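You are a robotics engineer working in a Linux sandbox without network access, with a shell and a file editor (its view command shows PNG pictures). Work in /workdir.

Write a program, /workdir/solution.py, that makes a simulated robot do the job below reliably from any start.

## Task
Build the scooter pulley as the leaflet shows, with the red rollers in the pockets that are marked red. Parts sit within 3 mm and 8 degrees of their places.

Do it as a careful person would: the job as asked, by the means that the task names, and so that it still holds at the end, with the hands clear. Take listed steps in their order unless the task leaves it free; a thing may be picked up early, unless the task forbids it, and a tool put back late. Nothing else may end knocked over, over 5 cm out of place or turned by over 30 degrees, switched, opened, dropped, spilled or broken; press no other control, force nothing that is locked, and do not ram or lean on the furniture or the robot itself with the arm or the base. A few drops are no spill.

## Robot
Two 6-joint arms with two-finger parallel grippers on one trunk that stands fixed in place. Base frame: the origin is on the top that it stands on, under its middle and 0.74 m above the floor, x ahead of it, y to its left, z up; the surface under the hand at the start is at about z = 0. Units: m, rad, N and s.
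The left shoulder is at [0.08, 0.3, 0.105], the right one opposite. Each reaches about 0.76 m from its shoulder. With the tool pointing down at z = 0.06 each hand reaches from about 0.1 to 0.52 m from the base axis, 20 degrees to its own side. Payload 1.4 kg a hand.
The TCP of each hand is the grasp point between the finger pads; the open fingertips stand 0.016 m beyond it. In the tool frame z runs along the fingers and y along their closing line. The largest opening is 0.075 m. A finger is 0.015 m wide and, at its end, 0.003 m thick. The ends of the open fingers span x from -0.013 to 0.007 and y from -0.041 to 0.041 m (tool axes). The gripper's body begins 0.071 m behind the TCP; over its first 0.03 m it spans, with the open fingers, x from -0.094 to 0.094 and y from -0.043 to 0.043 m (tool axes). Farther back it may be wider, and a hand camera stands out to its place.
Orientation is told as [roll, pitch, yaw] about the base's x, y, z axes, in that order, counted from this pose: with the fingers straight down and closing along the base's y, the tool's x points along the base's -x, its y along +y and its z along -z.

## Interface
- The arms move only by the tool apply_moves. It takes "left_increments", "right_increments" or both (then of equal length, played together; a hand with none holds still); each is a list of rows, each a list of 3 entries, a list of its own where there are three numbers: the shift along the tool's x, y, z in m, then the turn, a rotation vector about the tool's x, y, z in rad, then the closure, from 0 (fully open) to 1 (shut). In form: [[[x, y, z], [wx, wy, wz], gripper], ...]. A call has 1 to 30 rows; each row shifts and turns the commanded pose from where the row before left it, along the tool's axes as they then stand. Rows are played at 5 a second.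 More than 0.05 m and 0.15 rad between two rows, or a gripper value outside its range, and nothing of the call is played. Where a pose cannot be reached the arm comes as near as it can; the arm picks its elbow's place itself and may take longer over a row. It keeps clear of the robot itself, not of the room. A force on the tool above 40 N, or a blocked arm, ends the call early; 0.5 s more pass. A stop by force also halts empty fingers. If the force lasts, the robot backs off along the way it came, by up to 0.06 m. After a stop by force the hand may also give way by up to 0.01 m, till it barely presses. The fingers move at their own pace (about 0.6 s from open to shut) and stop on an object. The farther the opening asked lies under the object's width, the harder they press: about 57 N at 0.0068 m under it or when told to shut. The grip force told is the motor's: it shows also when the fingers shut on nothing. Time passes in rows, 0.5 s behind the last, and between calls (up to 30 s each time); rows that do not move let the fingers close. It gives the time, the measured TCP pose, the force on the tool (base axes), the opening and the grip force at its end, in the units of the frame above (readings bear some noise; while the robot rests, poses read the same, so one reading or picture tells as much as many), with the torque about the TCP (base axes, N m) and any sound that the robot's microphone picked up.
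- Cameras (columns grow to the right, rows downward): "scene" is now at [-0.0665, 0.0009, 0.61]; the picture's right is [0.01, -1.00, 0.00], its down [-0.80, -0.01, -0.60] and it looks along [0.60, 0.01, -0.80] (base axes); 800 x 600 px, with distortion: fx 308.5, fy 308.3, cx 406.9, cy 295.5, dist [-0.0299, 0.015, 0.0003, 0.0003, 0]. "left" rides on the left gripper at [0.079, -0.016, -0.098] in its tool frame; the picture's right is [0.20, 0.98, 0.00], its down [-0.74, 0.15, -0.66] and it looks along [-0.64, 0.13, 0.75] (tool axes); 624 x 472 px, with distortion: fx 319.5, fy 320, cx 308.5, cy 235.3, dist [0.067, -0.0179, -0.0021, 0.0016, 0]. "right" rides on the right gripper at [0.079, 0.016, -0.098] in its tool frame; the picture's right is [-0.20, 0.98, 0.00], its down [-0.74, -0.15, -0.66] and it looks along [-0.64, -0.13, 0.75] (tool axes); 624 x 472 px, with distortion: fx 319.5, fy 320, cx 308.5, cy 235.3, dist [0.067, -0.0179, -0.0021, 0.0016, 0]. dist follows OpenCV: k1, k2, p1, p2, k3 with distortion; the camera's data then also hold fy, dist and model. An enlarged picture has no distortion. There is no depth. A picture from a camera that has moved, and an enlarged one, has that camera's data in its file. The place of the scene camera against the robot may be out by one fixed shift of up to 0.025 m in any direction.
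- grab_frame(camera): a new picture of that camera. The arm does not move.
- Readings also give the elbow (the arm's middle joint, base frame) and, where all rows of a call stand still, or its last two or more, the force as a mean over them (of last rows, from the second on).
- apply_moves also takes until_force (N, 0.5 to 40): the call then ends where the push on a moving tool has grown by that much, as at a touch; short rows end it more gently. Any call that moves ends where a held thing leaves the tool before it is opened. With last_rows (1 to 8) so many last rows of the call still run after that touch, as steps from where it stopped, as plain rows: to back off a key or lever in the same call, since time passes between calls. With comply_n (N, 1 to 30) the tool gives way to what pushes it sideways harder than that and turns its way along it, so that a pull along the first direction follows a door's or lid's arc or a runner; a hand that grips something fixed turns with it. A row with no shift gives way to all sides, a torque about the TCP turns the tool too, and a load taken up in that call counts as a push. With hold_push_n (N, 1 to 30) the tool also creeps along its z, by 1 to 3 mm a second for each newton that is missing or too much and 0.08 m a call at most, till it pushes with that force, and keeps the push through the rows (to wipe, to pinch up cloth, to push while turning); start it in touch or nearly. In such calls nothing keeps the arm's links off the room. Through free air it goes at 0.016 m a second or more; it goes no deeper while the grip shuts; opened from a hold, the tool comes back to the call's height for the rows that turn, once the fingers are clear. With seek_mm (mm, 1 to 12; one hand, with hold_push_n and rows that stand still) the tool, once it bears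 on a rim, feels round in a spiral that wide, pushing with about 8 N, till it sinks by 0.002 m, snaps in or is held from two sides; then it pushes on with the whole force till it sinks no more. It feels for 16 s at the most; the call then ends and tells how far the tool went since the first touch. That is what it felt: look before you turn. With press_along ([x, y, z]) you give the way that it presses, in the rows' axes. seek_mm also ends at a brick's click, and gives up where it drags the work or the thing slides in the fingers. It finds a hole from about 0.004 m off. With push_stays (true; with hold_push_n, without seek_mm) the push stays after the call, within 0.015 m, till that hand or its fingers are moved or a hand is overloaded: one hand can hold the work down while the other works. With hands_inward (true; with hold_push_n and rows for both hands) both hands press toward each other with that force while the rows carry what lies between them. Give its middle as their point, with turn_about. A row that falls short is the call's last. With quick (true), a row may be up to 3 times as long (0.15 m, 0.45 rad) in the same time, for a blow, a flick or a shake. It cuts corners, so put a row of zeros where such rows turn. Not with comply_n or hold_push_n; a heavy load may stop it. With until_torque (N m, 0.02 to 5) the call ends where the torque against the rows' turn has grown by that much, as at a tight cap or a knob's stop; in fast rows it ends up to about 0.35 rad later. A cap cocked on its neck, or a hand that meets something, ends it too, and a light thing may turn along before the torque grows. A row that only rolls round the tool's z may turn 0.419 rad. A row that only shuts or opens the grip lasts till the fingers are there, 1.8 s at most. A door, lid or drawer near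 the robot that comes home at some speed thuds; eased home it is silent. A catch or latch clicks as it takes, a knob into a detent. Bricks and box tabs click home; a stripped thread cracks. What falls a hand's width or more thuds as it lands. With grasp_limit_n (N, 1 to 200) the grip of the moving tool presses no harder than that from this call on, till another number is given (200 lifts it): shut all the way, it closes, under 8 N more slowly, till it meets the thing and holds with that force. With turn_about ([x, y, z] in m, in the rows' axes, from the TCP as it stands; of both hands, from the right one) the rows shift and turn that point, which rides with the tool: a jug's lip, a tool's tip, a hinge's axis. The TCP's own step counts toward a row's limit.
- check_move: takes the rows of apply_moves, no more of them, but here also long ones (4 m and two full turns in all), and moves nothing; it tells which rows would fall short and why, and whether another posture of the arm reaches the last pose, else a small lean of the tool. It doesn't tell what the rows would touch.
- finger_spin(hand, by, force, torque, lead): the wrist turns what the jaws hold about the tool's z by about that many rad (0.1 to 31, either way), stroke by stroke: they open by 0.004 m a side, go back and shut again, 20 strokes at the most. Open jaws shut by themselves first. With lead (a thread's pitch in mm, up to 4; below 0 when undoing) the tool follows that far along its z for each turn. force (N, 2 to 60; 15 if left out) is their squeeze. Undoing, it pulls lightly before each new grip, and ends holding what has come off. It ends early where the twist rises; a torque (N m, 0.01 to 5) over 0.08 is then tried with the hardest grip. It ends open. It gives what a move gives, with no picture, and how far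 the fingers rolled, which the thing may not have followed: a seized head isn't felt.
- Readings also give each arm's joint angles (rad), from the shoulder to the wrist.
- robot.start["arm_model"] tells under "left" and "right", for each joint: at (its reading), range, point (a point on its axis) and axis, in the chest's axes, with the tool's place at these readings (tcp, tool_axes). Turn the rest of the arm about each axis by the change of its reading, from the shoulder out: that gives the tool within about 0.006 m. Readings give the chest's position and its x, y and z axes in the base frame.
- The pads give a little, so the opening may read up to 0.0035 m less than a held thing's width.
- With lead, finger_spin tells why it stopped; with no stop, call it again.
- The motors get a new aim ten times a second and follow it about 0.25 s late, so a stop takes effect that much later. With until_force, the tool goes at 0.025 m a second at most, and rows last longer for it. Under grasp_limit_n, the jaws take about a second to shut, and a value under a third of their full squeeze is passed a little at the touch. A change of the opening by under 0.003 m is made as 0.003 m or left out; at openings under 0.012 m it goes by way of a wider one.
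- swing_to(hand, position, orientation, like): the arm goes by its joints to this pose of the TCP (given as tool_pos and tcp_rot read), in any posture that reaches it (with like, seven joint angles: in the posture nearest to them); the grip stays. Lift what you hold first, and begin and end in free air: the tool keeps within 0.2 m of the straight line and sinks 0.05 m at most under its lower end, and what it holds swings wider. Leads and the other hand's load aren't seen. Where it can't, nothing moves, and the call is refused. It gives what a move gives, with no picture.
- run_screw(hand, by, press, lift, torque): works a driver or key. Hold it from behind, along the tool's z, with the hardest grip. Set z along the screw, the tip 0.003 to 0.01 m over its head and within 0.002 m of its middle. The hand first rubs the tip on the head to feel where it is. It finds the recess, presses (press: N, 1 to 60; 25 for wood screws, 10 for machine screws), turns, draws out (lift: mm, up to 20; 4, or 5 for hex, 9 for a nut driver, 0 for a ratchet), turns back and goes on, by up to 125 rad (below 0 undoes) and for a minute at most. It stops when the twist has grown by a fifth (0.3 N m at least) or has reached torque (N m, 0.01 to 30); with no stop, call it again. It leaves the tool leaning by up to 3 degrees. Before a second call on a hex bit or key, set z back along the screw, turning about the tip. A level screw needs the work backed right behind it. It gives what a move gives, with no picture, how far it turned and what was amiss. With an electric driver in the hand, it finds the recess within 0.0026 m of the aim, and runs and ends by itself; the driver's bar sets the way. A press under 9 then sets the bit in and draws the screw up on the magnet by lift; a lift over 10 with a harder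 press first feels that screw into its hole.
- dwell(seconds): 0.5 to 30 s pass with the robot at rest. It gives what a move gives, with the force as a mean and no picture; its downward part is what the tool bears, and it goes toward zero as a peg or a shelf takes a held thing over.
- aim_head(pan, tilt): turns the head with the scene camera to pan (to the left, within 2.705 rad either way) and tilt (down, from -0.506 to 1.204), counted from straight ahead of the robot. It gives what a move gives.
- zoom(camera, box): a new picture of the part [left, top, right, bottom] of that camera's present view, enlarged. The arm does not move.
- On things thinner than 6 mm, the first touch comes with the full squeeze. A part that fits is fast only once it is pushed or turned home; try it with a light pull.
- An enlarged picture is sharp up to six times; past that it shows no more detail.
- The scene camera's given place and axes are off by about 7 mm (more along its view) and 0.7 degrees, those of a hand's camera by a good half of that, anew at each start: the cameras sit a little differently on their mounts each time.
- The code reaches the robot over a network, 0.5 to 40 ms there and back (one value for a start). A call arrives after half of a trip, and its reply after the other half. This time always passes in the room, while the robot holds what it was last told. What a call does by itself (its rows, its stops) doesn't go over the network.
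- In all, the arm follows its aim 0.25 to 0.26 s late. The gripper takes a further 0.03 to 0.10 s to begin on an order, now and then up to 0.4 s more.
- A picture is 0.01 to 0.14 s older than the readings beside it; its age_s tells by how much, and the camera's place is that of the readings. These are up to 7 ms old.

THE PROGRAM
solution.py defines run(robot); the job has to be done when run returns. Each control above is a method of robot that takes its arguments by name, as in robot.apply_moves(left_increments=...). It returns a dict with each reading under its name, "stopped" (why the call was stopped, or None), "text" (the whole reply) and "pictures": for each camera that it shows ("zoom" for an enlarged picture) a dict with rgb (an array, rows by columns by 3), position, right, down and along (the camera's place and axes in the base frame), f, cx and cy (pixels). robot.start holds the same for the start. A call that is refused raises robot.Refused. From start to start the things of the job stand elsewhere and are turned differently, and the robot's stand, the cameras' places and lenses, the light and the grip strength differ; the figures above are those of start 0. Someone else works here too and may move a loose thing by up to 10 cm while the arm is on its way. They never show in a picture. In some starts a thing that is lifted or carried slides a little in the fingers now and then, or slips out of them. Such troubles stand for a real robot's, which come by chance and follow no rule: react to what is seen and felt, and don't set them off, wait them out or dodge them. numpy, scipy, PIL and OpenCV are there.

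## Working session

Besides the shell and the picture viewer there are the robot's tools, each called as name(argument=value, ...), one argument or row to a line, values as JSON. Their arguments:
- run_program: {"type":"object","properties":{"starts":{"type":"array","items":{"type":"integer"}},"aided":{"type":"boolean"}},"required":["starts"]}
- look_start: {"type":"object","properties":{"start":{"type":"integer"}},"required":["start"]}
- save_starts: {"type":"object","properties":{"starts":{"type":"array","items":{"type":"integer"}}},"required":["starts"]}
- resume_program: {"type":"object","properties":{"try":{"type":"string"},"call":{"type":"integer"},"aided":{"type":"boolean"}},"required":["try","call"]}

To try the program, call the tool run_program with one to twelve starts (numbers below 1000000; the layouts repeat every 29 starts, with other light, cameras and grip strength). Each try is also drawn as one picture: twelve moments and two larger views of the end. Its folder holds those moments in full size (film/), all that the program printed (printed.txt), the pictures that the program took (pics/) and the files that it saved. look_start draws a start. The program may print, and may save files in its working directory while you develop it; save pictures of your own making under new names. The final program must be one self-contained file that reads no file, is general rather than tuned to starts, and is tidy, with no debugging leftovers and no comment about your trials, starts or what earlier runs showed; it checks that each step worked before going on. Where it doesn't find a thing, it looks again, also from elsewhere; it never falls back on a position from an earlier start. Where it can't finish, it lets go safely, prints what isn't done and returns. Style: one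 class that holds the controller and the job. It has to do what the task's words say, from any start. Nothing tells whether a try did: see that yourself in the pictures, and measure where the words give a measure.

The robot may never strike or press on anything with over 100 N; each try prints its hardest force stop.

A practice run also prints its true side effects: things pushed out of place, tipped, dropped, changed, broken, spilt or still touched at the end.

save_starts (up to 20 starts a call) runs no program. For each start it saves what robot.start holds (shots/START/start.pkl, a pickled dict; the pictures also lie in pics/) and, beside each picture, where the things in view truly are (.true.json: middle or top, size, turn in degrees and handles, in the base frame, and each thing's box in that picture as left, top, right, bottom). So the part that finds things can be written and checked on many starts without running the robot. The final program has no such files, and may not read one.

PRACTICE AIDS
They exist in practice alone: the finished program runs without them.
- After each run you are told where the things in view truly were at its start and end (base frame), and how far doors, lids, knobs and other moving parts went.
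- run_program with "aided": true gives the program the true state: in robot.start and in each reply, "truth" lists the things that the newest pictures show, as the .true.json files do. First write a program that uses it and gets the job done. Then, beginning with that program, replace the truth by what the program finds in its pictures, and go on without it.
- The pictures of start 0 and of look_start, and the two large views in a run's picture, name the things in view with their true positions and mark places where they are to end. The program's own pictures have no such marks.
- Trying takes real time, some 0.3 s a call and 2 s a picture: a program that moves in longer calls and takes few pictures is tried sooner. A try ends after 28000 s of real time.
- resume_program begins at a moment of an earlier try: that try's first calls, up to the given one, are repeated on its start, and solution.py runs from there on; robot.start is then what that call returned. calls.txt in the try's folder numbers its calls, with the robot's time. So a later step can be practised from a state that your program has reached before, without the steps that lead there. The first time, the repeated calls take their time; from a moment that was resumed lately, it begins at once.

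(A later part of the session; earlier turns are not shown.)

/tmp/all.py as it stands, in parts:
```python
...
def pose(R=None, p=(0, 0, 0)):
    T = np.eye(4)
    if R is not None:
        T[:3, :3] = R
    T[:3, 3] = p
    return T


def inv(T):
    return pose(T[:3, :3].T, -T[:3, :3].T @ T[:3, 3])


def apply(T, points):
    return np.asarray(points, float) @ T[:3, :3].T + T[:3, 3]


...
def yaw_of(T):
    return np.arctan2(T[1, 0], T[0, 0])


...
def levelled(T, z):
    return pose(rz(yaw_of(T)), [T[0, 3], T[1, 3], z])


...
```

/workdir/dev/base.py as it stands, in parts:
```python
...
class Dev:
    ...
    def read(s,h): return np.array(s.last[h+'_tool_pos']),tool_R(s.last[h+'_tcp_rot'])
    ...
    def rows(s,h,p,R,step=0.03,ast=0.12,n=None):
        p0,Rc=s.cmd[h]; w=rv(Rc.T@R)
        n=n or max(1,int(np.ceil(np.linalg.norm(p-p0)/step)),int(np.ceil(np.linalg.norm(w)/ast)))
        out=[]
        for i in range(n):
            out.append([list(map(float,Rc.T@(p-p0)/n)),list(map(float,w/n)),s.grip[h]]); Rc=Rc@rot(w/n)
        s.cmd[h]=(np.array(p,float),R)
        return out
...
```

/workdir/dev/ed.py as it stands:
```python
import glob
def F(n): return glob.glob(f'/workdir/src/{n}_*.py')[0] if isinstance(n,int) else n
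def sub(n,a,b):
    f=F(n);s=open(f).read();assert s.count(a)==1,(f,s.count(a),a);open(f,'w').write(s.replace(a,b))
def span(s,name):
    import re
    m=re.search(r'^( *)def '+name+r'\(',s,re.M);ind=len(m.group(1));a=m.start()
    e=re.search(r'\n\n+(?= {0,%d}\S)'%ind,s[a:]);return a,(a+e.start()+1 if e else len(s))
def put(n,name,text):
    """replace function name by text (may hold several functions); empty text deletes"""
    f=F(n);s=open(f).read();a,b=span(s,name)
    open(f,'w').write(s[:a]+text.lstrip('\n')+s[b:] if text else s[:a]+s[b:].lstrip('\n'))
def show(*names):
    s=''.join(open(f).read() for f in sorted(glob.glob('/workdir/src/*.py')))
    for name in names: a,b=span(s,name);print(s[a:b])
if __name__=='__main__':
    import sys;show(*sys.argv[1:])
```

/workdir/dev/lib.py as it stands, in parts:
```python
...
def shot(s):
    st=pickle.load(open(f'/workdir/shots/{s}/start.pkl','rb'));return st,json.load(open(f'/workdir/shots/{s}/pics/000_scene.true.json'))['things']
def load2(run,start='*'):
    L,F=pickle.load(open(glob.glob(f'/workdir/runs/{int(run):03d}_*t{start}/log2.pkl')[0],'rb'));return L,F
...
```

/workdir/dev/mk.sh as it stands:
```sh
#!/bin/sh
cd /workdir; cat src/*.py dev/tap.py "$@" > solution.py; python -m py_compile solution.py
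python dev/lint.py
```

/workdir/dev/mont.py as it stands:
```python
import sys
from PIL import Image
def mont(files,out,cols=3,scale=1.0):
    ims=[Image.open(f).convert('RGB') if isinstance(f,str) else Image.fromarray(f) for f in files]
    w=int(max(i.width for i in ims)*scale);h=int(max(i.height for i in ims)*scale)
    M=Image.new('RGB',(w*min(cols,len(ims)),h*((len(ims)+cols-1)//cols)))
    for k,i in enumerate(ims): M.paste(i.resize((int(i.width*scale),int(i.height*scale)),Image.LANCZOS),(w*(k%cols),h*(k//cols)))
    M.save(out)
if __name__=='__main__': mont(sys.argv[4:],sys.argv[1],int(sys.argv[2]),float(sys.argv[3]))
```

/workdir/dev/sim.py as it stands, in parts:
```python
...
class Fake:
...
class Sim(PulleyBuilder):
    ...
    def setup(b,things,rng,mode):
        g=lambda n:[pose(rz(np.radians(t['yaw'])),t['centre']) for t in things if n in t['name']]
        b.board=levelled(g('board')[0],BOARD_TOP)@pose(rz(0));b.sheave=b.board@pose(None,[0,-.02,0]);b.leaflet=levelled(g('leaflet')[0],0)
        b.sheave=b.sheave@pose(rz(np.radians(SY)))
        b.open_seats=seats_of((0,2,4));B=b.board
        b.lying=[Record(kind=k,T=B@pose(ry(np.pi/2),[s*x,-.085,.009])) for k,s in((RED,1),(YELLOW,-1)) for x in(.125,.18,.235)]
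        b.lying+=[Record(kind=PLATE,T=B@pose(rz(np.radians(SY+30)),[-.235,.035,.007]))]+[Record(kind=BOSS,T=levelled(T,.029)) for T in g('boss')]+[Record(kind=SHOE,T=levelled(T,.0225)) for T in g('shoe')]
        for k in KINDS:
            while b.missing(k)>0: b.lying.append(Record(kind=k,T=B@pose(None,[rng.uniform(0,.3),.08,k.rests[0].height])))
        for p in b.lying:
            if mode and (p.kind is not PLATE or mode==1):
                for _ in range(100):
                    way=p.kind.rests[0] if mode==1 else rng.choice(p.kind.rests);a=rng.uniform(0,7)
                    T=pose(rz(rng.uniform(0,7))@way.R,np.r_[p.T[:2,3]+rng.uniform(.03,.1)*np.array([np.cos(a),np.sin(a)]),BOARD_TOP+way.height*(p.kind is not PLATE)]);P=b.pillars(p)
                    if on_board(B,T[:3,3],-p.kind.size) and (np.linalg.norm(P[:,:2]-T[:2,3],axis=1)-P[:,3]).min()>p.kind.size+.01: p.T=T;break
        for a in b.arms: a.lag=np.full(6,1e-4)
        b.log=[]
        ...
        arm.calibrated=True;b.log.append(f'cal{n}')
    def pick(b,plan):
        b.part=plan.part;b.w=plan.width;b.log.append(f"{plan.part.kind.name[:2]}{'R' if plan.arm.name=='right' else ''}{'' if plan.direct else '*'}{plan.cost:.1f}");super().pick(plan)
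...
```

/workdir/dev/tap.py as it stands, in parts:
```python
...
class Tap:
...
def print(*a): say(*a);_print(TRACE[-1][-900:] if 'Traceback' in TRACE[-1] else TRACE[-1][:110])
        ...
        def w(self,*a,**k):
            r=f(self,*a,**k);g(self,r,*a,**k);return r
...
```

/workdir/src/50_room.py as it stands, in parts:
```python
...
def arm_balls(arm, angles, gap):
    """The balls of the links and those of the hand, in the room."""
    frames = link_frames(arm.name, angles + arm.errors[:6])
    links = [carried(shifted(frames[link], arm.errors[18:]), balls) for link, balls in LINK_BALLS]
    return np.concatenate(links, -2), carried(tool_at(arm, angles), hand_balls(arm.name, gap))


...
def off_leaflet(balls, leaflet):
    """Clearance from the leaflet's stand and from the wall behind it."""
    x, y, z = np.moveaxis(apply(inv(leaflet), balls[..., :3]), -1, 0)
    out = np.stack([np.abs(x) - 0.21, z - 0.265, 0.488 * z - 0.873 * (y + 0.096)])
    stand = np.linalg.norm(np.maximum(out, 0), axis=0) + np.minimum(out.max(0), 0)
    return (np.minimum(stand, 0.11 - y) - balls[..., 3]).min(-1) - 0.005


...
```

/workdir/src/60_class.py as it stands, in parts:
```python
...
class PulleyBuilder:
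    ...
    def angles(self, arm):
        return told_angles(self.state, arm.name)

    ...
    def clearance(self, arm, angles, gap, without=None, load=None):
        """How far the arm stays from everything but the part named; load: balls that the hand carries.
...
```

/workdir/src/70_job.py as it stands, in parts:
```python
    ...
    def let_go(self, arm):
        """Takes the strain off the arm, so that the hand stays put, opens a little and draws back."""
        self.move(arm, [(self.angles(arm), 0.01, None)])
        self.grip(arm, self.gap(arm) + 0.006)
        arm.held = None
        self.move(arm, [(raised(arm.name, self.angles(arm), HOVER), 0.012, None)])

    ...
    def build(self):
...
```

```bash
cd /workdir && cat dev/lib.py; python - <<'E'
exec(open('/workdir/dev/lib.py').read())
for s in range(20):
    st,th=shot(s)
    g=lambda n:[t for t in th if n in t['name']]
    b=g('board')[0]; sh=g('sheave') or g('pulley')
    print(s,np.round(b['centre'][:2],3),round(b['yaw'],1),[round(t['yaw'],1) for t in sh],len(g('leaflet')),len(g('shoe')),len(g('boss')))
print(set(t['name'] for t in th))
E
```

```text
import numpy as np, cv2, pickle, json, sys, glob, os
from types import SimpleNamespace as Record
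from scipy.spatial.transform import Rotation
from PIL import Image
np.set_printoptions(precision=4,suppress=True,linewidth=200)
PIXEL_MIDDLE=0.5; EDGE_NOISE=2.0
open('/tmp/all.py','w').write(''.join(open(_f).read() for _f in sorted(glob.glob('/workdir/src/*.py'))));exec(compile(open('/tmp/all.py').read(),'/tmp/all.py','exec'))
exec(open('/workdir/dev/mont.py').read().split("if __name__")[0])
def draw(view,s,T,img=None,col=(0,255,0),screens=None,step=0.0004,up=1):
    img=cv2.resize(view.rgb,None,fx=up,fy=up,interpolation=cv2.INTER_CUBIC) if img is None else img
    p,a=seen_outline(view,s,T,screens,step)
    for u,v in (project(view,apply(T,p))+.5)*up-.5: img[int(round(v)),int(round(u))]=col
    return img
def shape_fit(build,par,free,views,poses,spreads=(0.0015,0.001,0.0006,0.0004,0.00025,0.00018),screens=None,prior=None,sd=1.0,step=0.0006,group=None,extra=None):
    """joint fit of shape parameters (mm) and poses"""
    par=dict(par);poses=list(poses);n=len(free);p0=dict(par);T0=list(poses)
    group=group or list(range(len(views)));extra=extra or [{}]*len(views)
    prior=loose(0.02,0.2) if prior is None else prior
    for spread in spreads:
      for rep in range(2):
        data=[]
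        for i,v in enumerate(views):
            T=poses[group[i]]
            if i==0 or extra[i]!=extra[i-1]: s=build(**par,**extra[i]); ds=[build(**{**par,k:par[k]+1e-3},**extra[i]) for k in free]
            sigma=max(spread*v.f[0]/T[2,3],0.7);blur=1.0 if sigma<2.2 else 1.6 if sigma<5 else 3.0
            eye=inv(T)[:3,3]
            def alll(s):
                return np.concatenate([s.lines] + [line for profile in s.barrels for line in silhouette(profile, eye)])
            L=alll(s);ln=np.linalg.norm(L[:,1]-L[:,0],axis=1);ends=np.cumsum(ln);at=np.arange(step/2,ends[-1],step);j=np.searchsorted(ends,at);t=((ends[j]-at)/ln[j])[:,None]
            P=lambda L:L[j,1]*(1-t)+L[j,0]*t
            pts=P(L);al=unit(L[j,1]-L[j,0]);there=apply(T,pts)
            k=inside(v,project(v,there),4)&(np.linalg.norm(np.cross(unit(there),al@T[:3,:3].T),axis=1)>0.25)
            k[k]=~hidden(there[k],apply(T,s.faces))
            if screens is not None and screens[i] is not None: k[k]=~hidden(there[k],screens[i])
            px,nm=pixels_and_normals(v,T,pts[k],al[k]);a,w=edge_peaks(v,blur,px,nm,3.5*sigma)
            J=np.zeros((k.sum(),n+6*len(poses)))
            for m,d in enumerate(ds): J[:,m]=((project(v,apply(T,P(alll(d))[k]))-px)*nm).sum(1)/1e-3
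            for m,d in enumerate(1e-5*np.eye(6)): J[:,n+6*group[i]+m]=((project(v,apply(nudge(T,d),pts[k]))-px)*nm).sum(1)/1e-5
            data.append((J,a,w,np.full(len(J),sigma)))
        J,a,w0,sg=[np.concatenate(x) for x in zip(*data)]
        import scipy.linalg as sl
        PR=sl.block_diag(np.eye(n)/sd**2,*[prior]*len(poses));off=np.concatenate([[par[k]-p0[k] for k in free]]+[between(A,B) for A,B in zip(T0,poses)])
        d=np.zeros(J.shape[1])
        for _ in range(8):
            gap=a-(J@d)[:,None];w=w0*np.exp(-.5*(gap/sg[:,None])**2);tot=w.sum(1);tr=tot/(tot+.25);pull=(w*gap).sum(1)/(tot+1e-9)
            H=(J.T*(tr/sg**2/4))@J+PR;d+=np.linalg.solve(H,J.T@(tr*pull/sg**2/4)-PR@(off+d))
        for m,k in enumerate(free): par[k]+=d[m]
        poses=[nudge(T,d[n+6*i:n+6*i+6]) for i,T in enumerate(poses)]
    sdv=np.sqrt(np.diag(np.linalg.inv(H)))[:n]
    print(', '.join(f'{k}={par[k]:.2f}({e:.2f})' for k,e in zip(free,sdv)),'share',tr.mean().round(3),'rms px',np.sqrt((tr*pull**2).sum()/tr.sum()).round(2))
    return par,poses
def blobs_red(view):
    x=view.rgb.astype(float);m=((x[...,0]>1.9*x[...,1])&(x[...,0]>1.9*x[...,2])&(x[...,0]>80)).astype(np.uint8)
    n,l,st,c=cv2.connectedComponentsWithStats(m);return [c[i] for i in range(1,n) if st[i,4]>30]
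def load(run):
    L=pickle.load(open(glob.glob(f'/workdir/runs/{run}*/log.pkl')[0],'rb'))
    for e in L:
        for k,p in e['r']['pictures'].items():
            if p['rgb'].ndim<3: p['rgb']=cv2.imdecode(p['rgb'],1)
            e['view']=view_of(p)
    return L

import inspect
def defaults(f): return {k:float(v.default) for k,v in inspect.signature(f).parameters.items() if k!='gap'}

def shot(s):
    st=pickle.load(open(f'/workdir/shots/{s}/start.pkl','rb'));return st,json.load(open(f'/workdir/shots/{s}/pics/000_scene.true.json'))['things']
def load2(run,start='*'):
    L,F=pickle.load(open(glob.glob(f'/workdir/runs/{int(run):03d}_*t{start}/log2.pkl')[0],'rb'));return L,F
def pic(L,n,cam=None):
    P=L[n]['r']['pictures'];p=dict(P[cam] if cam else list(P.values())[0]);p['rgb']=np.ascontiguousarray(cv2.imdecode(p['rgb'],1)[...,::-1]);v=view_of(p);v.call=n;return v
SHAPES={k.name:k.shape for k in KINDS};SHAPES['sheave']=sheave_shape((0,2,4));KIND={k.name:k for k in KINDS}
def fview(L,f):
    v=pic(L,f['call']);v.camera=f['camera'];v.screens=f['screens'].astype(float);return v
def crop(L,f,size=240,pad=1.5,lines=True):
    v=fview(L,f);s=SHAPES[f['name']];px=project(v,apply(f['seen'],s.faces.reshape(-1,3)));c=(px.min(0)+px.max(0))/2;h=np.ptp(px,axis=0).max()/2*pad;k=size/2/h
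    im=cv2.warpAffine(v.rgb,np.array([[k,0,size/2-k*c[0]],[0,k,size/2-k*c[1]]]),(size,size),flags=cv2.INTER_CUBIC)
    p,a=seen_outline(v,s,f['seen'],v.screens,f['seen'][2,3]/v.f[0]/k*3)
    for u,w in np.round((project(v,apply(f['seen'],p))-c)*k+size/2).astype(int):
        if lines and 0<=u<size and 0<=w<size: im[w,u]=(0,255,0)
    cv2.putText(im,f"{f['call']} {f['tag']} {f.get('q',0):.2f}",(2,12),0,.42,(255,255,255));return im
MM=np.array([1e3]*3+[57.3]*3)
0 [0.351 0.073] -130.0 [-130.0] 1 3 1
1 [ 0.506 -0.079] 179.0 [179.0] 1 3 1
2 [0.432 0.147] -140.0 [-140.0] 1 3 1
3 [0.42  0.159] -137.0 [-137.0] 1 3 1
4 [0.34  0.243] -91.0 [-91.0] 0 3 1
5 [0.427 0.152] -136.0 [-136.0] 1 3 1
6 [0.287 0.278] -88.0 [-88.0] 1 3 1
7 [0.41  0.125] -133.0 [-133.0] 1 3 1
8 [0.399 0.121] -132.0 [-132.0] 1 3 1
9 [0.292 0.27 ] -89.0 [-89.0] 0 3 1
10 [0.302 0.272] -91.0 [-91.0] 0 3 1
11 [0.384 0.113] -133.0 [-133.0] 1 3 1
12 [0.421 0.157] -141.0 [-141.0] 1 3 1
13 [0.444 0.135] -138.0 [-138.0] 1 3 1
14 [0.43  0.142] -141.0 [-141.0] 1 3 1
15 [0.395 0.133] -129.0 [-129.0] 1 3 1
16 [ 0.404 -0.175] -42.0 [-42.0] 1 3 1
17 [0.443 0.128] -141.0 [-141.0] 1 3 1
18 [0.406 0.137] -131.0 [-131.0] 1 3 1
19 [0.298 0.284] -84.0 [-84.0] 0 3 1
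{'pulley boss', 'guide shoe', 'pulley sheave', 'pulley board', 'yellow roller', 'ramp plate', 'red roller'}
```

```bash
cd /workdir && python - <<'E'
exec(open('/workdir/dev/lib.py').read())
for s in (0,2,3):
    L,F=load2(15,s)
    f=[f for f in F if f['tag']=='see'][0]
    th=L[0]['r']['truth']
    print(s,np.degrees(yaw_of(f['camera']@f['seen'])),[ (t['name'],t['yaw']) for t in th if 'board' in t['name'] or 'plate' in t['name']])
    f=[f for f in F if f['name']=='ramp plate']
    if f: print('plate',np.degrees(yaw_of(f[0]['camera']@f[0]['seen'])))
E
ls runs | tail -20; du -sh runs; df -h /workdir | tail -1
```

```text
0 111.41844540329956 [('ramp plate', -130.0), ('pulley board', -130.0)]
2 100.16645355939397 [('ramp plate', -140.0), ('pulley board', -140.0)]
plate 10.324489825835302
3 103.18115137638631 [('ramp plate', -137.0), ('pulley board', -137.0)]
003_start0
004_start0
005_start0
006_start0
007_start0
008_start0
008_start18
008_start9
009_start0
010_start0
011_start0
012_start0
013_start0
014_start0
014_start2
014_start3
015_start0
015_start2
015_start3
016_start2
554M	runs
/dev/vda        252G  2.1G   80G   3% /
```

```bash
cd /workdir && PYTHONPATH=dev python - <<'E'
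from ed import *
sub('dev/sim.py',"b.leaflet=levelled(g('leaflet')[0],0)","b.leaflet=levelled((g('leaflet')+[b.board@pose(None,[0,.255,0])])[0],0)")
sub('dev/sim.py',"    def pick(b,plan):","    def let_go(b,arm):\n        b.part=b.lying[-1] if b.lying else None;super().let_go(arm)\n    def pick(b,plan):")
E
(python dev/sim.py 0 1 0 2 3 4 5 6 7 8 9 10 > /tmp/a.txt 2>&1 &  python dev/sim.py 0 1 11 12 13 14 15 16 17 18 19 > /tmp/b.txt 2>&1; wait); cat /tmp/a.txt /tmp/b.txt
```

```text
0 11s clr1 cal0 bo0.5 re0.7 re0.5 re1.2 ye0.5 ye0.5 ye1.1 ra0.4 gu0.4 gu1.1 cal0 guR0.8
2 11s clr-14 cal0 bo0.5 re0.7 re0.5 re1.1 ye0.6 ye1.0 ye1.4 ra0.9 gu0.5 gu0.7 gu*5.5 gu0.8
3 11s clr-16 cal0 bo0.5 re0.7 re0.5 re1.1 ye0.5 ye0.7 ye1.3 ra0.7 gu0.5 gu0.7 gu*4.7 gu0.7
4 11s clr1 cal0 bo0.5 re0.6 re0.6 re1.0 ye0.5 ye0.5 ye1.1 ra0.3 gu0.5 gu0.4 gu0.6
5 10s clr1 cal0 bo0.5 re0.7 re0.5 re1.1 ye0.5 ye0.7 ye1.3 ra0.7 gu0.5 gu0.8 gu2.5
6 12s clr1 cal0 bo0.5 re0.6 re0.6 re1.0 ye0.5 ye0.5 ye1.1 ra0.3 gu0.1 gu0.4 gu0.5
7 11s clr1 cal0 bo0.5 re0.7 re0.5 re1.1 ye0.5 ye0.6 ye1.1 ra0.6 gu0.7 gu0.6 gu*4.5 gu0.6
8 10s clr1 cal0 bo0.5 re0.6 re0.5 re1.1 ye0.5 ye0.5 ye1.1 ra0.5 gu0.5 gu0.9 gu1.0
9 11s clr1 cal0 bo0.5 re0.6 re0.6 re1.0 ye0.5 ye0.5 ye1.1 ra0.3 gu0.3 gu0.5 gu0.7
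10 10s clr1 cal0 bo0.5 re0.6 re0.6 re1.0 ye0.5 ye0.5 ye1.1 ra0.3 gu0.5 gu0.5 gu0.6
11 9s clr1 cal0 bo0.5 re0.7 re0.5 re1.1 ye0.5 ye0.5 ye1.1 ra0.5 gu0.5 gu0.6 gu0.6
12 10s clr1 cal0 bo0.5 re0.7 re0.5 re1.1 ye0.5 ye1.0 ye1.2 ra0.8 gu0.3 gu0.5 gu1.2
13 11s clr1 cal0 bo0.5 re0.7 re0.5 re1.1 ye0.6 ye0.9 ye1.5 ra1.9 gu0.6 gu1.3 gu*7.3 gu0.7
14 11s clr1 cal0 bo0.5 re0.7 re0.5 re1.1 ye0.6 ye1.0 ye1.4 ra0.9 gu0.5 gu0.5 gu0.9
15 9s clr1 cal0 bo0.5 re0.6 re0.5 re1.1 ye0.5 ye0.5 ye1.1 ra0.5 gu0.4 gu0.6 gu0.7
16 11s clr1 cal0 boR0.6 reR0.6 reR1.0 reR1.0 yeR0.6 yeR0.5 yeR1.1 raR0.3 guR0.5 guR1.2 guR*6.9 guR0.8
17 10s clr1 cal0 bo0.5 re0.7 re0.5 re1.1 ye0.6 ye1.2 ye1.4 ra1.5 gu0.5 gu0.7 gu0.8
18 11s clr1 cal0 bo0.5 re0.6 re0.5 re1.1 ye0.5 ye0.6 ye1.1 ra0.5 gu0.2 gu0.5 gu*4.5 gu0.8
19 12s clr1 cal0 bo0.5 re0.6 re0.6 re1.0 ye0.5 ye0.5 ye1.1 ra0.3 gu0.5 gu0.7 gu*4.4 gu0.7
```

```bash
cd /workdir && cat > /tmp/t.py <<'E'
__name__='x'
exec(open('/workdir/dev/sim.py').read())
import traceback
st,things=shot(2);r=Fake(st);b=Sim(r);r.b=b;b.setup(things,np.random.default_rng(200),0)
am=r.apply_moves
def f(**kw):
    r.worst=1;x=am(**kw)
    if r.worst<-.003: print(round(r.worst,3),[t.name for t in traceback.extract_stack()][-7:],b.log[-1],b.part and b.part.kind.name,len(b.lying))
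    return x
r.apply_moves=f
b.build()
E
python /tmp/t.py
```

```text
Traceback (most recent call last):
  File "/tmp/t.py", line 11, in <module>
    b.build()
    ~~~~~~~^^
  File "/tmp/all.py", line 1735, in build
    self.survey()
    ~~~~~~~~~~~^^
  File "<string>", line 41, in survey
  File "/tmp/all.py", line 1236, in park_both
    self.park(arm)
    ~~~~~~~~~^^^^^
  File "/tmp/all.py", line 1230, in park
    self.travel(arm, goal)
    ~~~~~~~~~~~^^^^^^^^^^^
  File "/tmp/all.py", line 1202, in travel
    self.move(arm, [(start, 0.02, None), (end, 0.03 if arm.held else 0.045, via)])
    ~~~~~~~~~^^^^^^^^^^^^^^^^^^^^^^^^^^^^^^^^^^^^^^^^^^^^^^^^^^^^^^^^^^^^^^^^^^^^^
  File "/tmp/all.py", line 1120, in move
    self.play(arm, aims)
    ~~~~~~~~~^^^^^^^^^^^
  File "/tmp/all.py", line 1087, in play
    self.state = self.robot.apply_moves(**{arm.name + "_increments": rows})
                 ~~~~~~~~~~~~~~~~~~~~~~^^^^^^^^^^^^^^^^^^^^^^^^^^^^^^^^^^^^
  File "/tmp/t.py", line 8, in f
    if r.worst<-.003: print(round(r.worst,3),[t.name for t in traceback.extract_stack()][-7:],b.log[-1],b.part and b.part.kind.name,len(b.lying))
                                                                                              ~~~~~^^^^
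IndexError: list index out of range
```

```bash
cd /workdir && sed -i 's/b.log\[-1\]/b.log[-1:]/' /tmp/t.py && python /tmp/t.py; python - <<'E'
exec(open('/workdir/dev/lib.py').read())
for s in (2,3,0,5):
    st,th=shot(s);print(st['left_tool_pos'],st['right_tool_pos'],[(t['centre'],t['yaw']) for t in th if 'leaflet' in t['name']])
E
```

```text
-0.014 ['survey', 'park_both', 'park', 'travel', 'move', 'play', 'f'] [] None 11
The pulley is built.
[0.3966, 0.2952, 0.1276] [0.2999, -0.2963, 0.1277] [([0.596, -0.047, 0.133], -140.0)]
[0.3966, 0.2957, 0.1273] [0.3038, -0.2959, 0.1271] [([0.559, -0.064, 0.133], -138.0)]
[0.3968, 0.2948, 0.1245] [0.3051, -0.2954, 0.1272] [([0.548, -0.089, 0.133], -130.0)]
[0.3964, 0.2952, 0.133] [0.3047, -0.2956, 0.1271] [([0.628, -0.019, 0.133], -136.0)]
```

```bash
cd /workdir && cat > /tmp/t.py <<'E'
__name__='x'
exec(open('/workdir/dev/sim.py').read())
for s in range(20):
    st,things=shot(s);r=Fake(st);b=Sim(r);r.b=b;b.setup(things,np.random.default_rng(200),0)
    out=[]
    for arm in b.arms:
        links,hand=arm_balls(arm,b.angles(arm),.075);w=np.r_[links,hand]
        y=apply(inv(b.leaflet),w[:,:3])[:,1]
        out+=[round(b.clearance(arm,b.angles(arm),.075),3),round(off_leaflet(w,b.leaflet),3),round((0.11-y-w[:,3]).min(),3)]
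    print(s,np.array(out))
E
python /tmp/t.py
```

```text
0 [0.076 0.22  0.343 0.004 0.004 0.033]
1 [0.086 0.472 0.67  0.024 0.024 0.105]
2 [ 0.077  0.249  0.385 -0.014 -0.014 -0.009]
3 [ 0.073  0.235  0.367 -0.016 -0.016 -0.011]
4 [0.066 0.253 0.361 0.081 0.137 0.142]
5 [0.076 0.247 0.376 0.009 0.009 0.014]
6 [0.072 0.227 0.34  0.08  0.114 0.119]
7 [0.078 0.236 0.365 0.024 0.024 0.029]
8 [0.079 0.232 0.358 0.025 0.025 0.03 ]
9 [0.088 0.239 0.34  0.081 0.109 0.114]
10 [0.088 0.245 0.353 0.081 0.099 0.104]
11 [0.079 0.234 0.363 0.005 0.005 0.01 ]
12 [0.068 0.236 0.373 0.01  0.01  0.026]
13 [0.08  0.261 0.398 0.014 0.014 0.019]
14 [0.079 0.253 0.392 0.014 0.014 0.043]
15 [0.079 0.216 0.335 0.029 0.029 0.034]
16 [0.004 0.004 0.022 0.069 0.214 0.341]
17 [0.081 0.263 0.41  0.003 0.003 0.008]
18 [0.071 0.224 0.354 0.031 0.031 0.036]
19 [0.087 0.217 0.311 0.081 0.166 0.171]
```

View /workdir/shots/2/pics/000_scene.png

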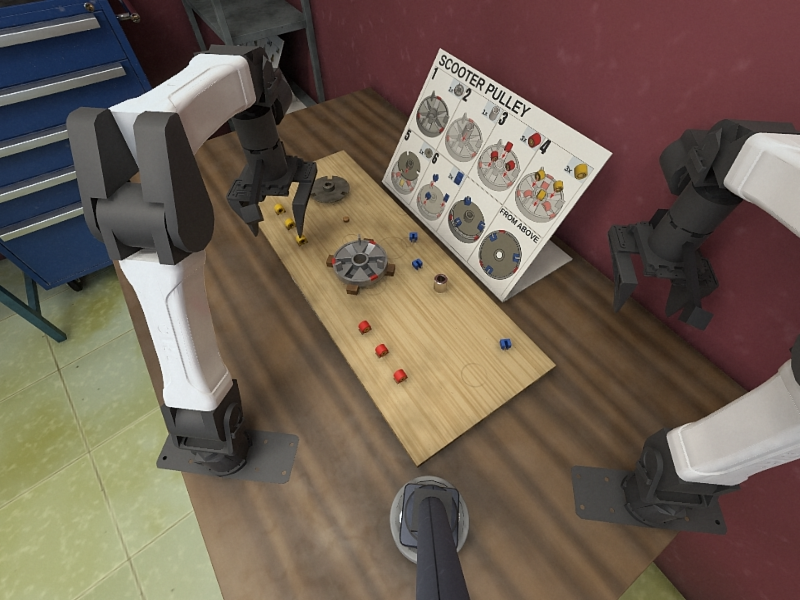

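```bash
cd /workdir && sh dev/mk.sh
```

```text
(no output)
```

run_program(
  starts=[0,2,3],
  aided=true,
)

```text
start 0: the program ran to its end; ended at 737 s after 418 calls; force stops 0; side effects: none; picture: runs/017_start0/film.png
truly, at the start (base frame, m): red roller middle [0.206, 0.031, 0.024], turned -40.0 degrees; yellow roller middle [0.365, 0.224, 0.024], turned -40.0 degrees; red roller middle [0.171, -0.011, 0.024], turned -40.0 degrees; yellow roller middle [0.4, 0.267, 0.024], turned -40.0 degrees; red roller middle [0.136, -0.053, 0.024], turned -40.0 degrees; yellow roller middle [0.435, 0.309, 0.024], turned -40.0 degrees; pulley boss middle [0.476, 0.033, 0.029], turned 7.0 degrees; ramp plate middle [0.528, 0.232, 0.03], turned -130.0 degrees; guide shoe middle [0.201, -0.049, 0.023], turned 131.0 degrees; guide shoe middle [0.375, -0.1, 0.023], turned 52.0 degrees; guide shoe middle [0.222, -0.165, 0.023], turned 139.0 degrees; pulley sheave middle [0.336, 0.086, 0.037], turned -130.0 degrees; pulley board middle [0.351, 0.073, 0.015], turned -130.0 degrees; leaflet middle [0.548, -0.089, 0.133], turned -130.0 degrees
truly, at the end (base frame, m): yellow roller middle [0.313, 0.096, 0.034], turned 158.0 degrees; yellow roller middle [0.341, 0.061, 0.034], turned -81.0 degrees; yellow roller middle [0.356, 0.103, 0.034], turned 38.0 degrees; ramp plate middle [0.337, 0.087, 0.051], turned -141.0 degrees; guide shoe middle [0.311, 0.118, 0.049], turned 128.0 degrees; guide shoe middle [0.376, 0.093, 0.049], turned 8.0 degrees; guide shoe middle [0.322, 0.049, 0.049], turned -112.0 degrees
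[393] Setback: the guide shoe does not go into its seat
[416] The pulley is built.

start 2: the program ran to its end; ended at 711 s after 415 calls; force stops 0; side effects: none; picture: runs/017_start2/film.png
truly, at the start (base frame, m): red roller middle [0.281, 0.131, 0.024], turned -50.0 degrees; yellow roller middle [0.472, 0.293, 0.024], turned -50.0 degrees; red roller middle [0.239, 0.096, 0.024], turned -50.0 degrees; yellow roller middle [0.514, 0.329, 0.024], turned -50.0 degrees; red roller middle [0.197, 0.06, 0.024], turned -50.0 degrees; yellow roller middle [0.556, 0.364, 0.024], turned -50.0 degrees; pulley boss middle [0.386, 0.008, 0.029], turned -102.0 degrees; ramp plate middle [0.633, 0.272, 0.03], turned -140.0 degrees; guide shoe middle [0.432, 0.055, 0.023], turned -140.0 degrees; guide shoe middle [0.504, 0.069, 0.023], turned -173.0 degrees; guide shoe middle [0.274, -0.108, 0.023], turned -169.0 degrees; pulley sheave middle [0.419, 0.162, 0.037], turned -140.0 degrees; pulley board middle [0.432, 0.147, 0.015], turned -140.0 degrees; leaflet middle [0.596, -0.047, 0.133], turned -140.0 degrees
truly, at the end (base frame, m): yellow roller middle [0.422, 0.138, 0.034], turned -82.0 degrees; yellow roller middle [0.395, 0.173, 0.034], turned -22.0 degrees; yellow roller middle [0.439, 0.179, 0.034], turned 38.0 degrees; pulley boss middle [0.419, 0.163, 0.029], turned -97.0 degrees; ramp plate middle [0.418, 0.163, 0.051], turned -22.0 degrees; guide shoe middle [0.404, 0.126, 0.049], turned -112.0 degrees; guide shoe middle [0.459, 0.169, 0.049], turned 8.0 degrees; guide shoe middle [0.394, 0.195, 0.049], turned 127.0 degrees
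[61] Setback: the fingers do not hold the red roller
[95] Setback: a move ended early: stopped in row 3 (left hand): the held thing left the tool; the commanded po
[156] Setback: the fingers do not hold the red roller
[413] The pulley is built.

start 3: the program ran to its end; ended at 354 s after 229 calls; force stops 0; side effects: pulley roller on the floor; picture: runs/017_start3/film.png
truly, at the start (base frame, m): red roller middle [0.27, 0.136, 0.024], turned -47.0 degrees; yellow roller middle [0.453, 0.306, 0.024], turned -47.0 degrees; red roller middle [0.23, 0.099, 0.024], turned -47.0 degrees; yellow roller middle [0.494, 0.344, 0.024], turned -47.0 degrees; red roller middle [0.189, 0.061, 0.024], turned -47.0 degrees; yellow roller middle [0.534, 0.381, 0.024], turned -47.0 degrees; pulley boss middle [0.368, 0.04, 0.029], turned -26.0 degrees; ramp plate middle [0.616, 0.293, 0.03], turned -137.0 degrees; guide shoe middle [0.337, -0.05, 0.023], turned -169.0 degrees; guide shoe middle [0.451, 0.007, 0.023], turned 166.0 degrees; guide shoe middle [0.249, -0.088, 0.023], turned 155.0 degrees; pulley sheave middle [0.406, 0.173, 0.037], turned -137.0 degrees; pulley board middle [0.42, 0.159, 0.015], turned -137.0 degrees; leaflet middle [0.559, -0.064, 0.133], turned -138.0 degrees
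truly, at the end (base frame, m): red roller middle [0.431, 0.166, 0.034], turned -14.0 degrees; yellow roller middle [0.413, 0.148, 0.034], turned -76.0 degrees; red roller middle [0.387, 0.155, 0.034], turned 44.0 degrees; yellow roller middle [-0.022, 0.237, -0.733], turned -28.0 degrees; red roller middle [0.4, 0.198, 0.034], turned -76.0 degrees; yellow roller middle [0.381, 0.18, 0.034], turned 165.0 degrees; pulley boss middle [0.406, 0.173, 0.029], turned -28.0 degrees; ramp plate middle [0.616, 0.293, 0.03], turned -137.0 degrees; guide shoe middle [0.337, -0.05, 0.023], turned -169.0 degrees; guide shoe middle [0.451, 0.007, 0.023], turned 166.0 degrees; guide shoe middle [0.249, -0.088, 0.023], turned 155.0 degrees
[62] Setback: the fingers do not hold the red roller
[158] Setback: a move ended early: stopped in row 8 (left hand): the held thing left the tool; the commanded p
[193] Setback: no yellow roller is to be seen
[199] Setback: no yellow roller is to be seen
[205] Setback: no yellow roller is to be seen
[211] Setback: no yellow roller is to be seen
[217] Setback: no yellow roller is to be seen
[223] Setback: no yellow roller is to be seen
[229] Setback: no yellow roller is to be seen
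[229] Stopped: no yellow roller is to be seen
[229] Not done: yellow roller, ramp plate, guide shoe, guide shoe, guide shoe
```

```bash
cd /workdir && cp -r src bak/src_017 && cat runs/017_start3/trace.txt | cut -c1-220 | head -60
```

```text
[9] survey ram0.74 red0.54 red0.53 red0.50 yel0.89 yel0.88 yel0.86 gui0.51 gui0.48 gui0.41 bos0.71
[39] == picked boss left  cost 0.38 gap 22.8 at [-4.1,-0.0,19.1] t 74.3
[43]   miss [-0.6,1.1,54.9,0.1,-0.5,-0.0] q 0.77 0.82 held [-0.4,0.0,-0.0,0.1,0.6,0.0]  
[48]   miss [1.8,-0.3,44.0,0.2,-0.0,0.3] q 0.77 0.81 held [-0.4,0.0,-0.0,0.1,0.6,0.0]  
[50]   miss [0.3,-0.3,43.3,-0.4,0.0,0.1] q 0.77 0.81 held [-0.3,0.1,-0.1,-0.0,0.8,-0.0]  
[51]   lower True [0.4,-0.5,29.2,-0.3,0.2,0.0] [0.5, -0.6, 0.2]
[56]   seat True [-0.1,0.1,15.2,-0.1,-0.1,0.5] 0.76 [0.79 0.79 0.79 0.73] 
[62] Setback: the fingers do not hold the red roller
[71] survey ram0.74 red0.55 red0.54 red0.50 yel0.88 yel0.87 yel0.87 gui0.50 gui0.47 gui0.41
[78] == picked red roller left  cost 0.72 gap 13.2 at [-3.4,0.0,12.9] t 147.0
[82]   miss [1.2,-0.1,49.4,0.2,-0.4,-0.3] q 0.79 0.83 held [-0.1,0.3,-0.6,0.1,0.0,0.1]  
[85]   miss [0.3,2.0,31.0,-0.3,-0.1,0.3] q 0.79 0.7 held [-0.4,0.4,-0.1,0.1,0.0,0.1]  
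[87]   miss [-0.5,-0.7,34.5,0.4,0.1,-0.3] q 0.8 0.66 held [-0.1,0.3,-0.8,-0.1,0.0,0.1]  
[88]   lower True [-0.3,0.9,26.9,-0.0,-0.0,-0.0] [0.1, -0.9, 4.4]
[93]   seat True [-1.8,0.2,19.1,-1.4,0.0,2.4] 0.78 [0.78 0.78 0.76 0.75] 
[99] == picked red roller left  cost 0.49 gap 13.0 at [-4.1,-0.0,14.4] t 179.3
[103]   miss [0.1,-1.1,48.2,0.1,0.0,0.1] q 0.77 0.81 held [-0.0,0.3,-0.4,0.1,0.0,0.0]  
[105]   miss [-0.4,0.5,31.5,-0.1,-0.2,-0.1] q 0.78 0.77 held [-0.0,0.3,-0.4,-0.1,-0.0,0.0]  
[106]   lower True [0.3,0.2,24.7,0.3,-0.1,0.1] [0.7, -0.2, -0.4]
[111]   seat True [-2.0,0.0,18.2,0.8,-0.0,-0.6] 0.73 [0.8  0.75 0.72 0.79] 
[117] == picked red roller left  cost 0.49 gap 13.0 at [-4.3,0.0,13.4] t 204.3
[121]   miss [1.7,-1.1,45.9,-0.1,-0.0,-0.4] q 0.78 0.85 held [0.5,0.3,0.2,0.0,0.0,0.2]  
[123]   miss [-2.0,-0.8,32.1,-0.0,-0.1,0.2] q 0.77 0.86 held [0.4,0.4,0.3,-0.1,-0.0,0.0]  
[126]   miss [-0.5,0.2,33.6,-0.2,-0.1,-0.2] q 0.78 0.84 held [0.5,0.4,0.1,-0.1,-0.0,0.1]  
[127]   lower True [0.3,-0.8,26.1,-0.1,-0.0,0.2] [1.9, -0.1, 1.6]
[132]   seat True [-1.6,-0.7,18.7,-1.7,-0.0,0.0] 0.76 [0.73 0.63 0.66 0.63] 
[138] == picked yellow roller left  cost 0.64 gap 13.0 at [-4.1,0.0,14.2] t 239.5
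[142]   miss [0.4,1.4,47.1,-0.1,-0.0,0.0] q 0.78 0.76 held [-0.6,0.3,-0.1,-0.0,0.0,0.1]  
[145]   miss [-0.5,-0.5,33.8,-0.0,0.0,0.0] q 0.77 0.74 held [-0.5,0.3,-0.5,-0.1,0.0,0.1]  
[146]   lower True [-0.5,0.1,25.5,-0.1,-0.1,0.2] [0.1, 0.5, -0.1]
[151]   seat True [-1.9,0.2,19.2,-1.1,-0.0,-0.2] 0.77 [0.73 0.68 0.7  0.69] 
[157] == picked yellow roller left  cost 0.53 gap 13.2 at [-3.5,0.0,13.4] t 267.2
[158] ROBOT apply_moves ['stopped in row 8 (left hand): the held thing left the tool; the commanded pose is now the measured one']
[158] Setback: a move ended early: stopped in row 8 (left hand): the held thing left the tool; the commanded pose is now the measured one
[161] ROBOT apply_moves ['heard: thud, thud']
[169] survey ram0.74 yel0.88 gui0.50 gui0.49 gui0.41
[176] == picked yellow roller left  cost 0.89 gap 13.0 at [-4.5,0.0,13.5] t 301.9
[180]   miss [-1.2,-0.4,48.5,-0.1,0.2,0.1] q 0.79 0.8 held [-1.6,0.3,-2.1,-0.0,-0.0,0.1]  
[182]   miss [-0.0,-0.1,31.8,0.1,-0.2,0.2] q 0.8 0.78 held [-1.4,0.2,-2.3,0.0,-0.0,0.0]  
[183]   lower True [-0.3,-0.3,27.7,-0.0,0.0,0.1] [0.5, -0.2, 2.2]
[188]   seat True [-2.7,-0.3,17.6,1.0,-0.0,0.2] 0.75 [0.78 0.77 0.74 0.67] 
[193] survey ram0.74 gui0.50 gui0.48 gui0.41
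[193] Setback: no yellow roller is to be seen
[196] survey ram0.74 gui0.51 gui0.47 gui0.42
[199] survey ram0.74 gui0.50 gui0.47 gui0.41
[199] Setback: no yellow roller is to be seen
[202] survey ram0.74 gui0.50 gui0.47 gui0.41
[205] survey ram0.74 gui0.50 gui0.48 gui0.41
[205] Setback: no yellow roller is to be seen
[208] survey ram0.74 gui0.50 gui0.48 gui0.41
[211] survey ram0.74 gui0.50 gui0.49 gui0.42
[211] Setback: no yellow roller is to be seen
[214] survey ram0.74 gui0.50 gui0.48 gui0.40
[217] survey ram0.74 gui0.50 gui0.47 gui0.42
[217] Setback: no yellow roller is to be seen
[220] survey ram0.74 gui0.50 gui0.48 gui0.42
[223] survey ram0.74 gui0.50 gui0.48 gui0.40
[223] Setback: no yellow roller is to be seen
[226] survey ram0.74 gui0.51 gui0.48 gui0.41
[229] survey ram0.74 gui0.50 gui0.48 gui0.40
```

View /workdir/runs/017_start2/film.png

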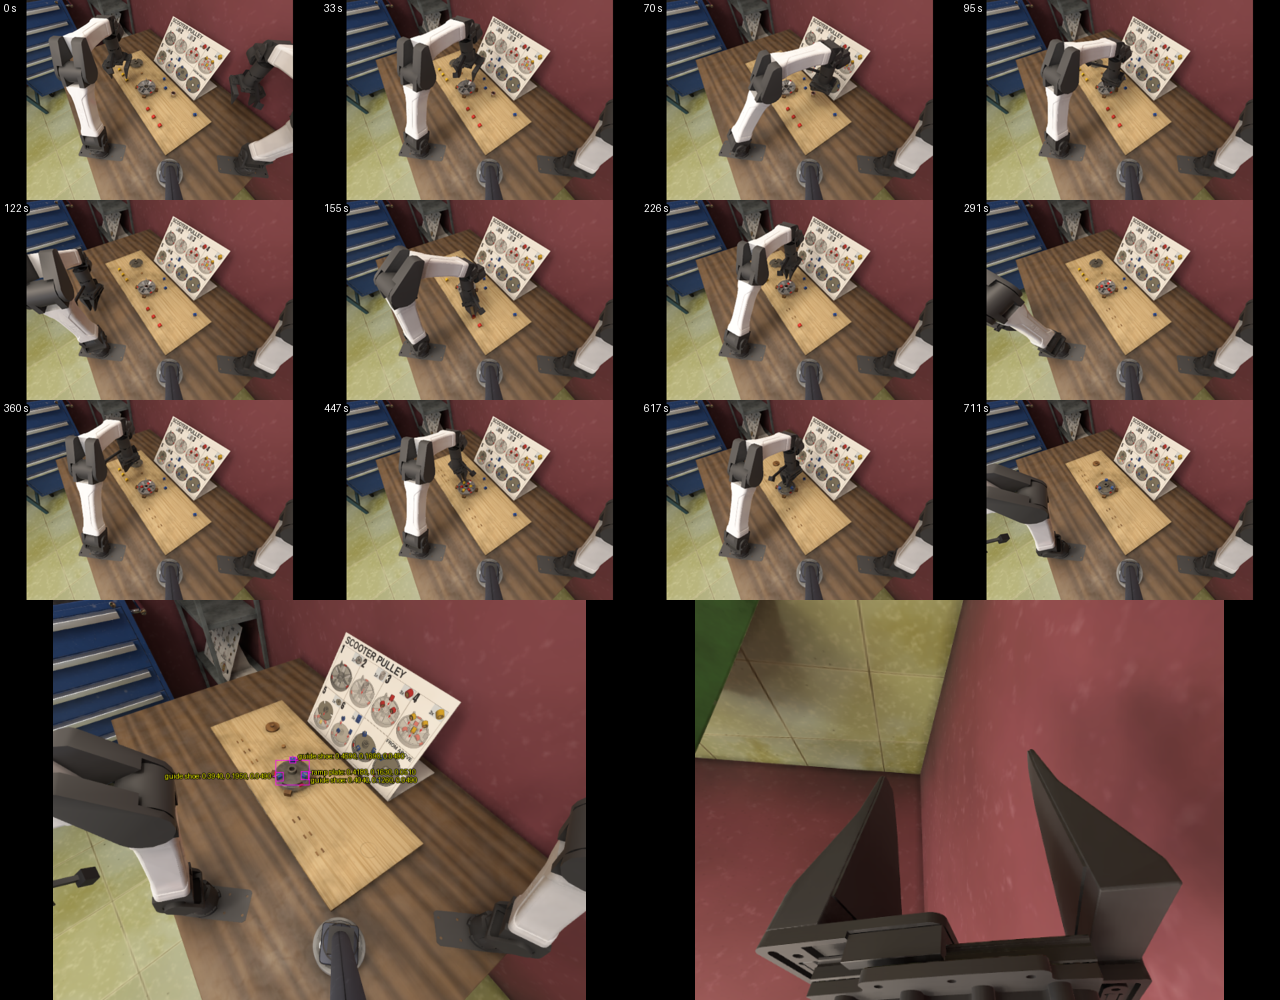

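```bash
cd /workdir && python - <<'E'
exec(open('/workdir/dev/lib.py').read())
for s,ns in ((3,[60,61,62,63,64,157,158,159,160,161]),(2,[60,61,62,94,95,96,155,156,157])):
    L,F=load2(17,s)
    for n in ns:
        r=L[n]['r'];kw=L[n]['kw'];rows=kw.get('left_increments',[])
        print(s,n,L[n]['name'],len(rows),rows and round(rows[-1][2],2),r['clock'],'gap',r['left_finger_gap'],r['left_grasp_force'],r['left_tool_pos'],r['stopped'] and r['stopped'][:30])
E
grep -n "picked\|Setback" runs/017_start2/trace.txt | cut -c1-150
```

```text
2:[39] == picked boss left  cost 0.38 gap 22.9 at [-5.0,0.0,18.5] t 76.0
8:[61] Setback: the fingers do not hold the red roller
10:[84] == picked red roller left  cost 0.57 gap 14.9 at [-4.7,-0.0,14.9] t 155.2
15:[95] Setback: a move ended early: stopped in row 3 (left hand): the held thing left the tool; the commanded pose is now the measured one
17:[114] == picked red roller left  cost 0.73 gap 12.8 at [-4.1,-0.0,13.8] t 210.3
22:[134] == picked red roller left  cost 0.49 gap 13.0 at [-4.4,0.0,13.6] t 237.2
27:[156] Setback: the fingers do not hold the red roller
29:[172] == picked red roller left RELAY cost 7.13 gap 16.6 at [-4.1,0.0,12.0] t 312.7
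30:[186] == picked red roller left  cost 0.6 gap 13.0 at [-3.8,0.0,13.2] t 338.3
36:[206] == picked yellow roller left  cost 0.52 gap 12.8 at [-3.9,0.0,13.6] t 366.0
41:[225] == picked yellow roller left  cost 0.56 gap 13.0 at [-3.5,-0.0,15.6] t 392.0
47:[248] == picked yellow roller left  cost 1.26 gap 12.6 at [-2.6,-0.0,13.8] t 432.0
53:[270] == picked ramp plate left  cost 0.89 gap 25.0 at [-12.3,-0.0,21.5] t 472.5
61:[304] == picked guide shoe left  cost 0.47 gap 15.1 at [-3.9,0.0,15.6] t 532.3
68:[328] == picked guide shoe left  cost 0.69 gap 15.1 at [-4.4,0.0,15.9] t 570.1
75:[350] == picked ramp plate left  cost 1.68 gap 25.2 at [-5.2,0.0,22.3] t 601.4
81:[374] == picked guide shoe left RELAY cost 4.91 gap 15.1 at [-4.6,0.0,12.6] t 641.9
82:[390] == picked guide shoe left  cost 0.94 gap 15.1 at [-4.7,-0.0,15.8] t 674.7Traceback (most recent call last):
  File "<stdin>", line 6, in <module>
KeyError: 'clock'
```

```bash
cd /workdir && python - <<'E'
exec(open('/workdir/dev/lib.py').read())
for s,ns in ((3,[60,61,62,63,64,157,158,159,160,161]),(2,[60,61,62,84,94,95,96,155,156,157])):
    L,F=load2(17,s)
    for n in ns:
        r=L[n]['r'];kw=L[n]['kw'];rows=kw.get('left_increments',[])
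        if 'clock' in r: print(s,n,L[n]['name'],len(rows),rows and round(rows[-1][2],2),r['clock'],'gap',r['left_finger_gap'],r['left_grasp_force'],r['left_tool_pos'],r['stopped'] and r['stopped'][:30])
    for n in range(55,116 if s==2 else 78):
        t=L[n]['r'].get('truth') or []
        if L[n]['name']=='zoom' and L[n]['kw']['camera']!='scene': print(n,[(x['centre'],x['yaw'],x.get('tilt')) for x in t if 'red' in x['name']])
E
sed -n 8,17p runs/017_start2/trace.txt | cut -c1-150
```

```text
3 61 apply_moves 8 0.65 110.0 gap 0.0264 0.0 [0.1811, 0.0565, 0.0406] None
3 62 apply_moves 2 1.0 111.1 gap 0.0164 51.7 [0.1817, 0.0557, 0.0405] None
3 63 apply_moves 2 1.0 112.0 gap 0.0164 52.2 [0.1821, 0.0563, 0.0408] None
3 64 apply_moves 2 0.7 113.2 gap 0.0224 0.0 [0.1822, 0.0564, 0.0408] None
3 157 apply_moves 2 1.0 267.2 gap 0.0132 51.6 [0.4948, 0.344, 0.0348] None
3 158 apply_moves 19 1.0 269.2 gap 0.0 35.5 [0.4946, 0.3436, 0.1079] stopped in row 8 (left hand): 
3 159 apply_moves 2 1.0 270.1 gap 0.0 35.3 [0.4945, 0.3442, 0.1072] None
3 160 apply_moves 2 0.92 271.2 gap 0.006 0.0 [0.4944, 0.344, 0.1072] None
3 161 apply_moves 4 0.92 272.5 gap 0.006 0.0 [0.4946, 0.3443, 0.1362] None
56 [([0.27, 0.136, 0.024], -47.0, 90), ([0.23, 0.099, 0.024], -47.0, 90), ([0.189, 0.061, 0.024], -47.0, 90)]
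60 [([0.27, 0.136, 0.024], -47.0, 90), ([0.23, 0.099, 0.024], -47.0, 90), ([0.189, 0.061, 0.024], -47.0, 90)]
76 [([0.27, 0.136, 0.024], -47.0, 90), ([0.23, 0.099, 0.024], -47.0, 90), ([0.19, 0.062, 0.024], -47.0, 90)]
2 60 apply_moves 9 0.65 110.3 gap 0.0254 0.0 [0.2374, 0.0897, 0.0391] None
2 61 apply_moves 2 1.0 111.4 gap 0.0166 56.9 [0.2377, 0.0895, 0.0388] None
2 62 apply_moves 2 1.0 112.3 gap 0.0166 57.5 [0.2379, 0.0898, 0.0389] None
2 84 apply_moves 2 1.0 155.2 gap 0.0149 57.5 [0.2391, 0.0951, 0.0455] None
2 94 apply_moves 16 1.0 172.8 gap 0.0149 57.0 [0.4155, 0.1862, 0.0625] None
2 95 apply_moves 14 1.0 173.8 gap 0.0 38.3 [0.4154, 0.187, 0.0728] stopped in row 3 (left hand): 
2 96 apply_moves 2 1.0 174.7 gap 0.0 38.6 [0.4155, 0.1867, 0.0727] None
2 155 apply_moves 8 0.6 274.8 gap 0.0304 0.8 [0.4134, 0.1874, 0.0712] None
2 156 apply_moves 2 1.0 275.9 gap 0.0 44.1 [0.4051, 0.1878, 0.0523] None
2 157 apply_moves 2 1.0 276.8 gap 0.0 43.6 [0.4046, 0.1875, 0.0521] None
55 [([0.281, 0.131, 0.024], -50.0, 90), ([0.239, 0.096, 0.024], -50.0, 90), ([0.197, 0.06, 0.024], -50.0, 90)]
59 [([0.281, 0.131, 0.024], -50.0, 90), ([0.239, 0.096, 0.024], -50.0, 90), ([0.197, 0.06, 0.024], -50.0, 90)]
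74 [([0.281, 0.131, 0.024], -50.0, 90), ([0.24, 0.096, 0.024], -53.0, 90), ([0.197, 0.06, 0.024], -50.0, 90)]
78 [([0.281, 0.131, 0.024], -50.0, 90), ([0.24, 0.096, 0.024], -53.0, 90), ([0.197, 0.06, 0.024], -50.0, 90)]
82 [([0.281, 0.131, 0.024], -50.0, 90), ([0.24, 0.096, 0.024], -53.0, 90), ([0.197, 0.06, 0.024], -50.0, 90)]
88 [([0.281, 0.131, 0.024], -50.0, 90), ([0.413, 0.189, 0.058], -89.0, 96), ([0.197, 0.06, 0.024], -50.0, 90)]
90 [([0.281, 0.131, 0.024], -50.0, 90), ([0.414, 0.19, 0.043], -93.0, 95), ([0.197, 0.06, 0.024], -50.0, 90)]
111 [([0.281, 0.131, 0.024], -50.0, 90), ([0.414, 0.19, 0.042], 10.0, 90), ([0.197, 0.06, 0.024], -50.0, 90)]
[61] Setback: the fingers do not hold the red roller
[70] survey ram0.72 red0.53 red0.53 red0.49 yel0.88 yel0.88 yel0.86 gui0.59 gui0.55 gui0.49
[84] == picked red roller left  cost 0.57 gap 14.9 at [-4.7,-0.0,14.9] t 155.2
[88]   miss [1.0,0.9,46.1,-0.4,0.1,-0.3] q 0.75 0.44 held [1.6,-0.6,2.0,-0.2,-0.0,0.2]  
[90]   miss [1.2,-0.3,32.2,0.3,0.0,0.4] q 0.76 0.44 held [1.8,-0.7,1.6,-0.2,-0.0,0.2]  
[93]   lower False [0.4,0.9,29.7,-0.1,-0.5,-0.1] [0.2, -0.2, 7.0]
[95] ROBOT apply_moves ['stopped in row 3 (left hand): the held thing left the tool; the commanded pose is now the measured one']
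[95] Setback: a move ended early: stopped in row 3 (left hand): the held thing left the tool; the commanded pose is now the measured one
[106] survey ram0.72 red0.70 red0.53 red0.52 yel0.88 yel0.87 yel0.86 gui0.59 gui0.55 gui0.48
[114] == picked red roller left  cost 0.73 gap 12.8 at [-4.1,-0.0,13.8] t 210.3
```

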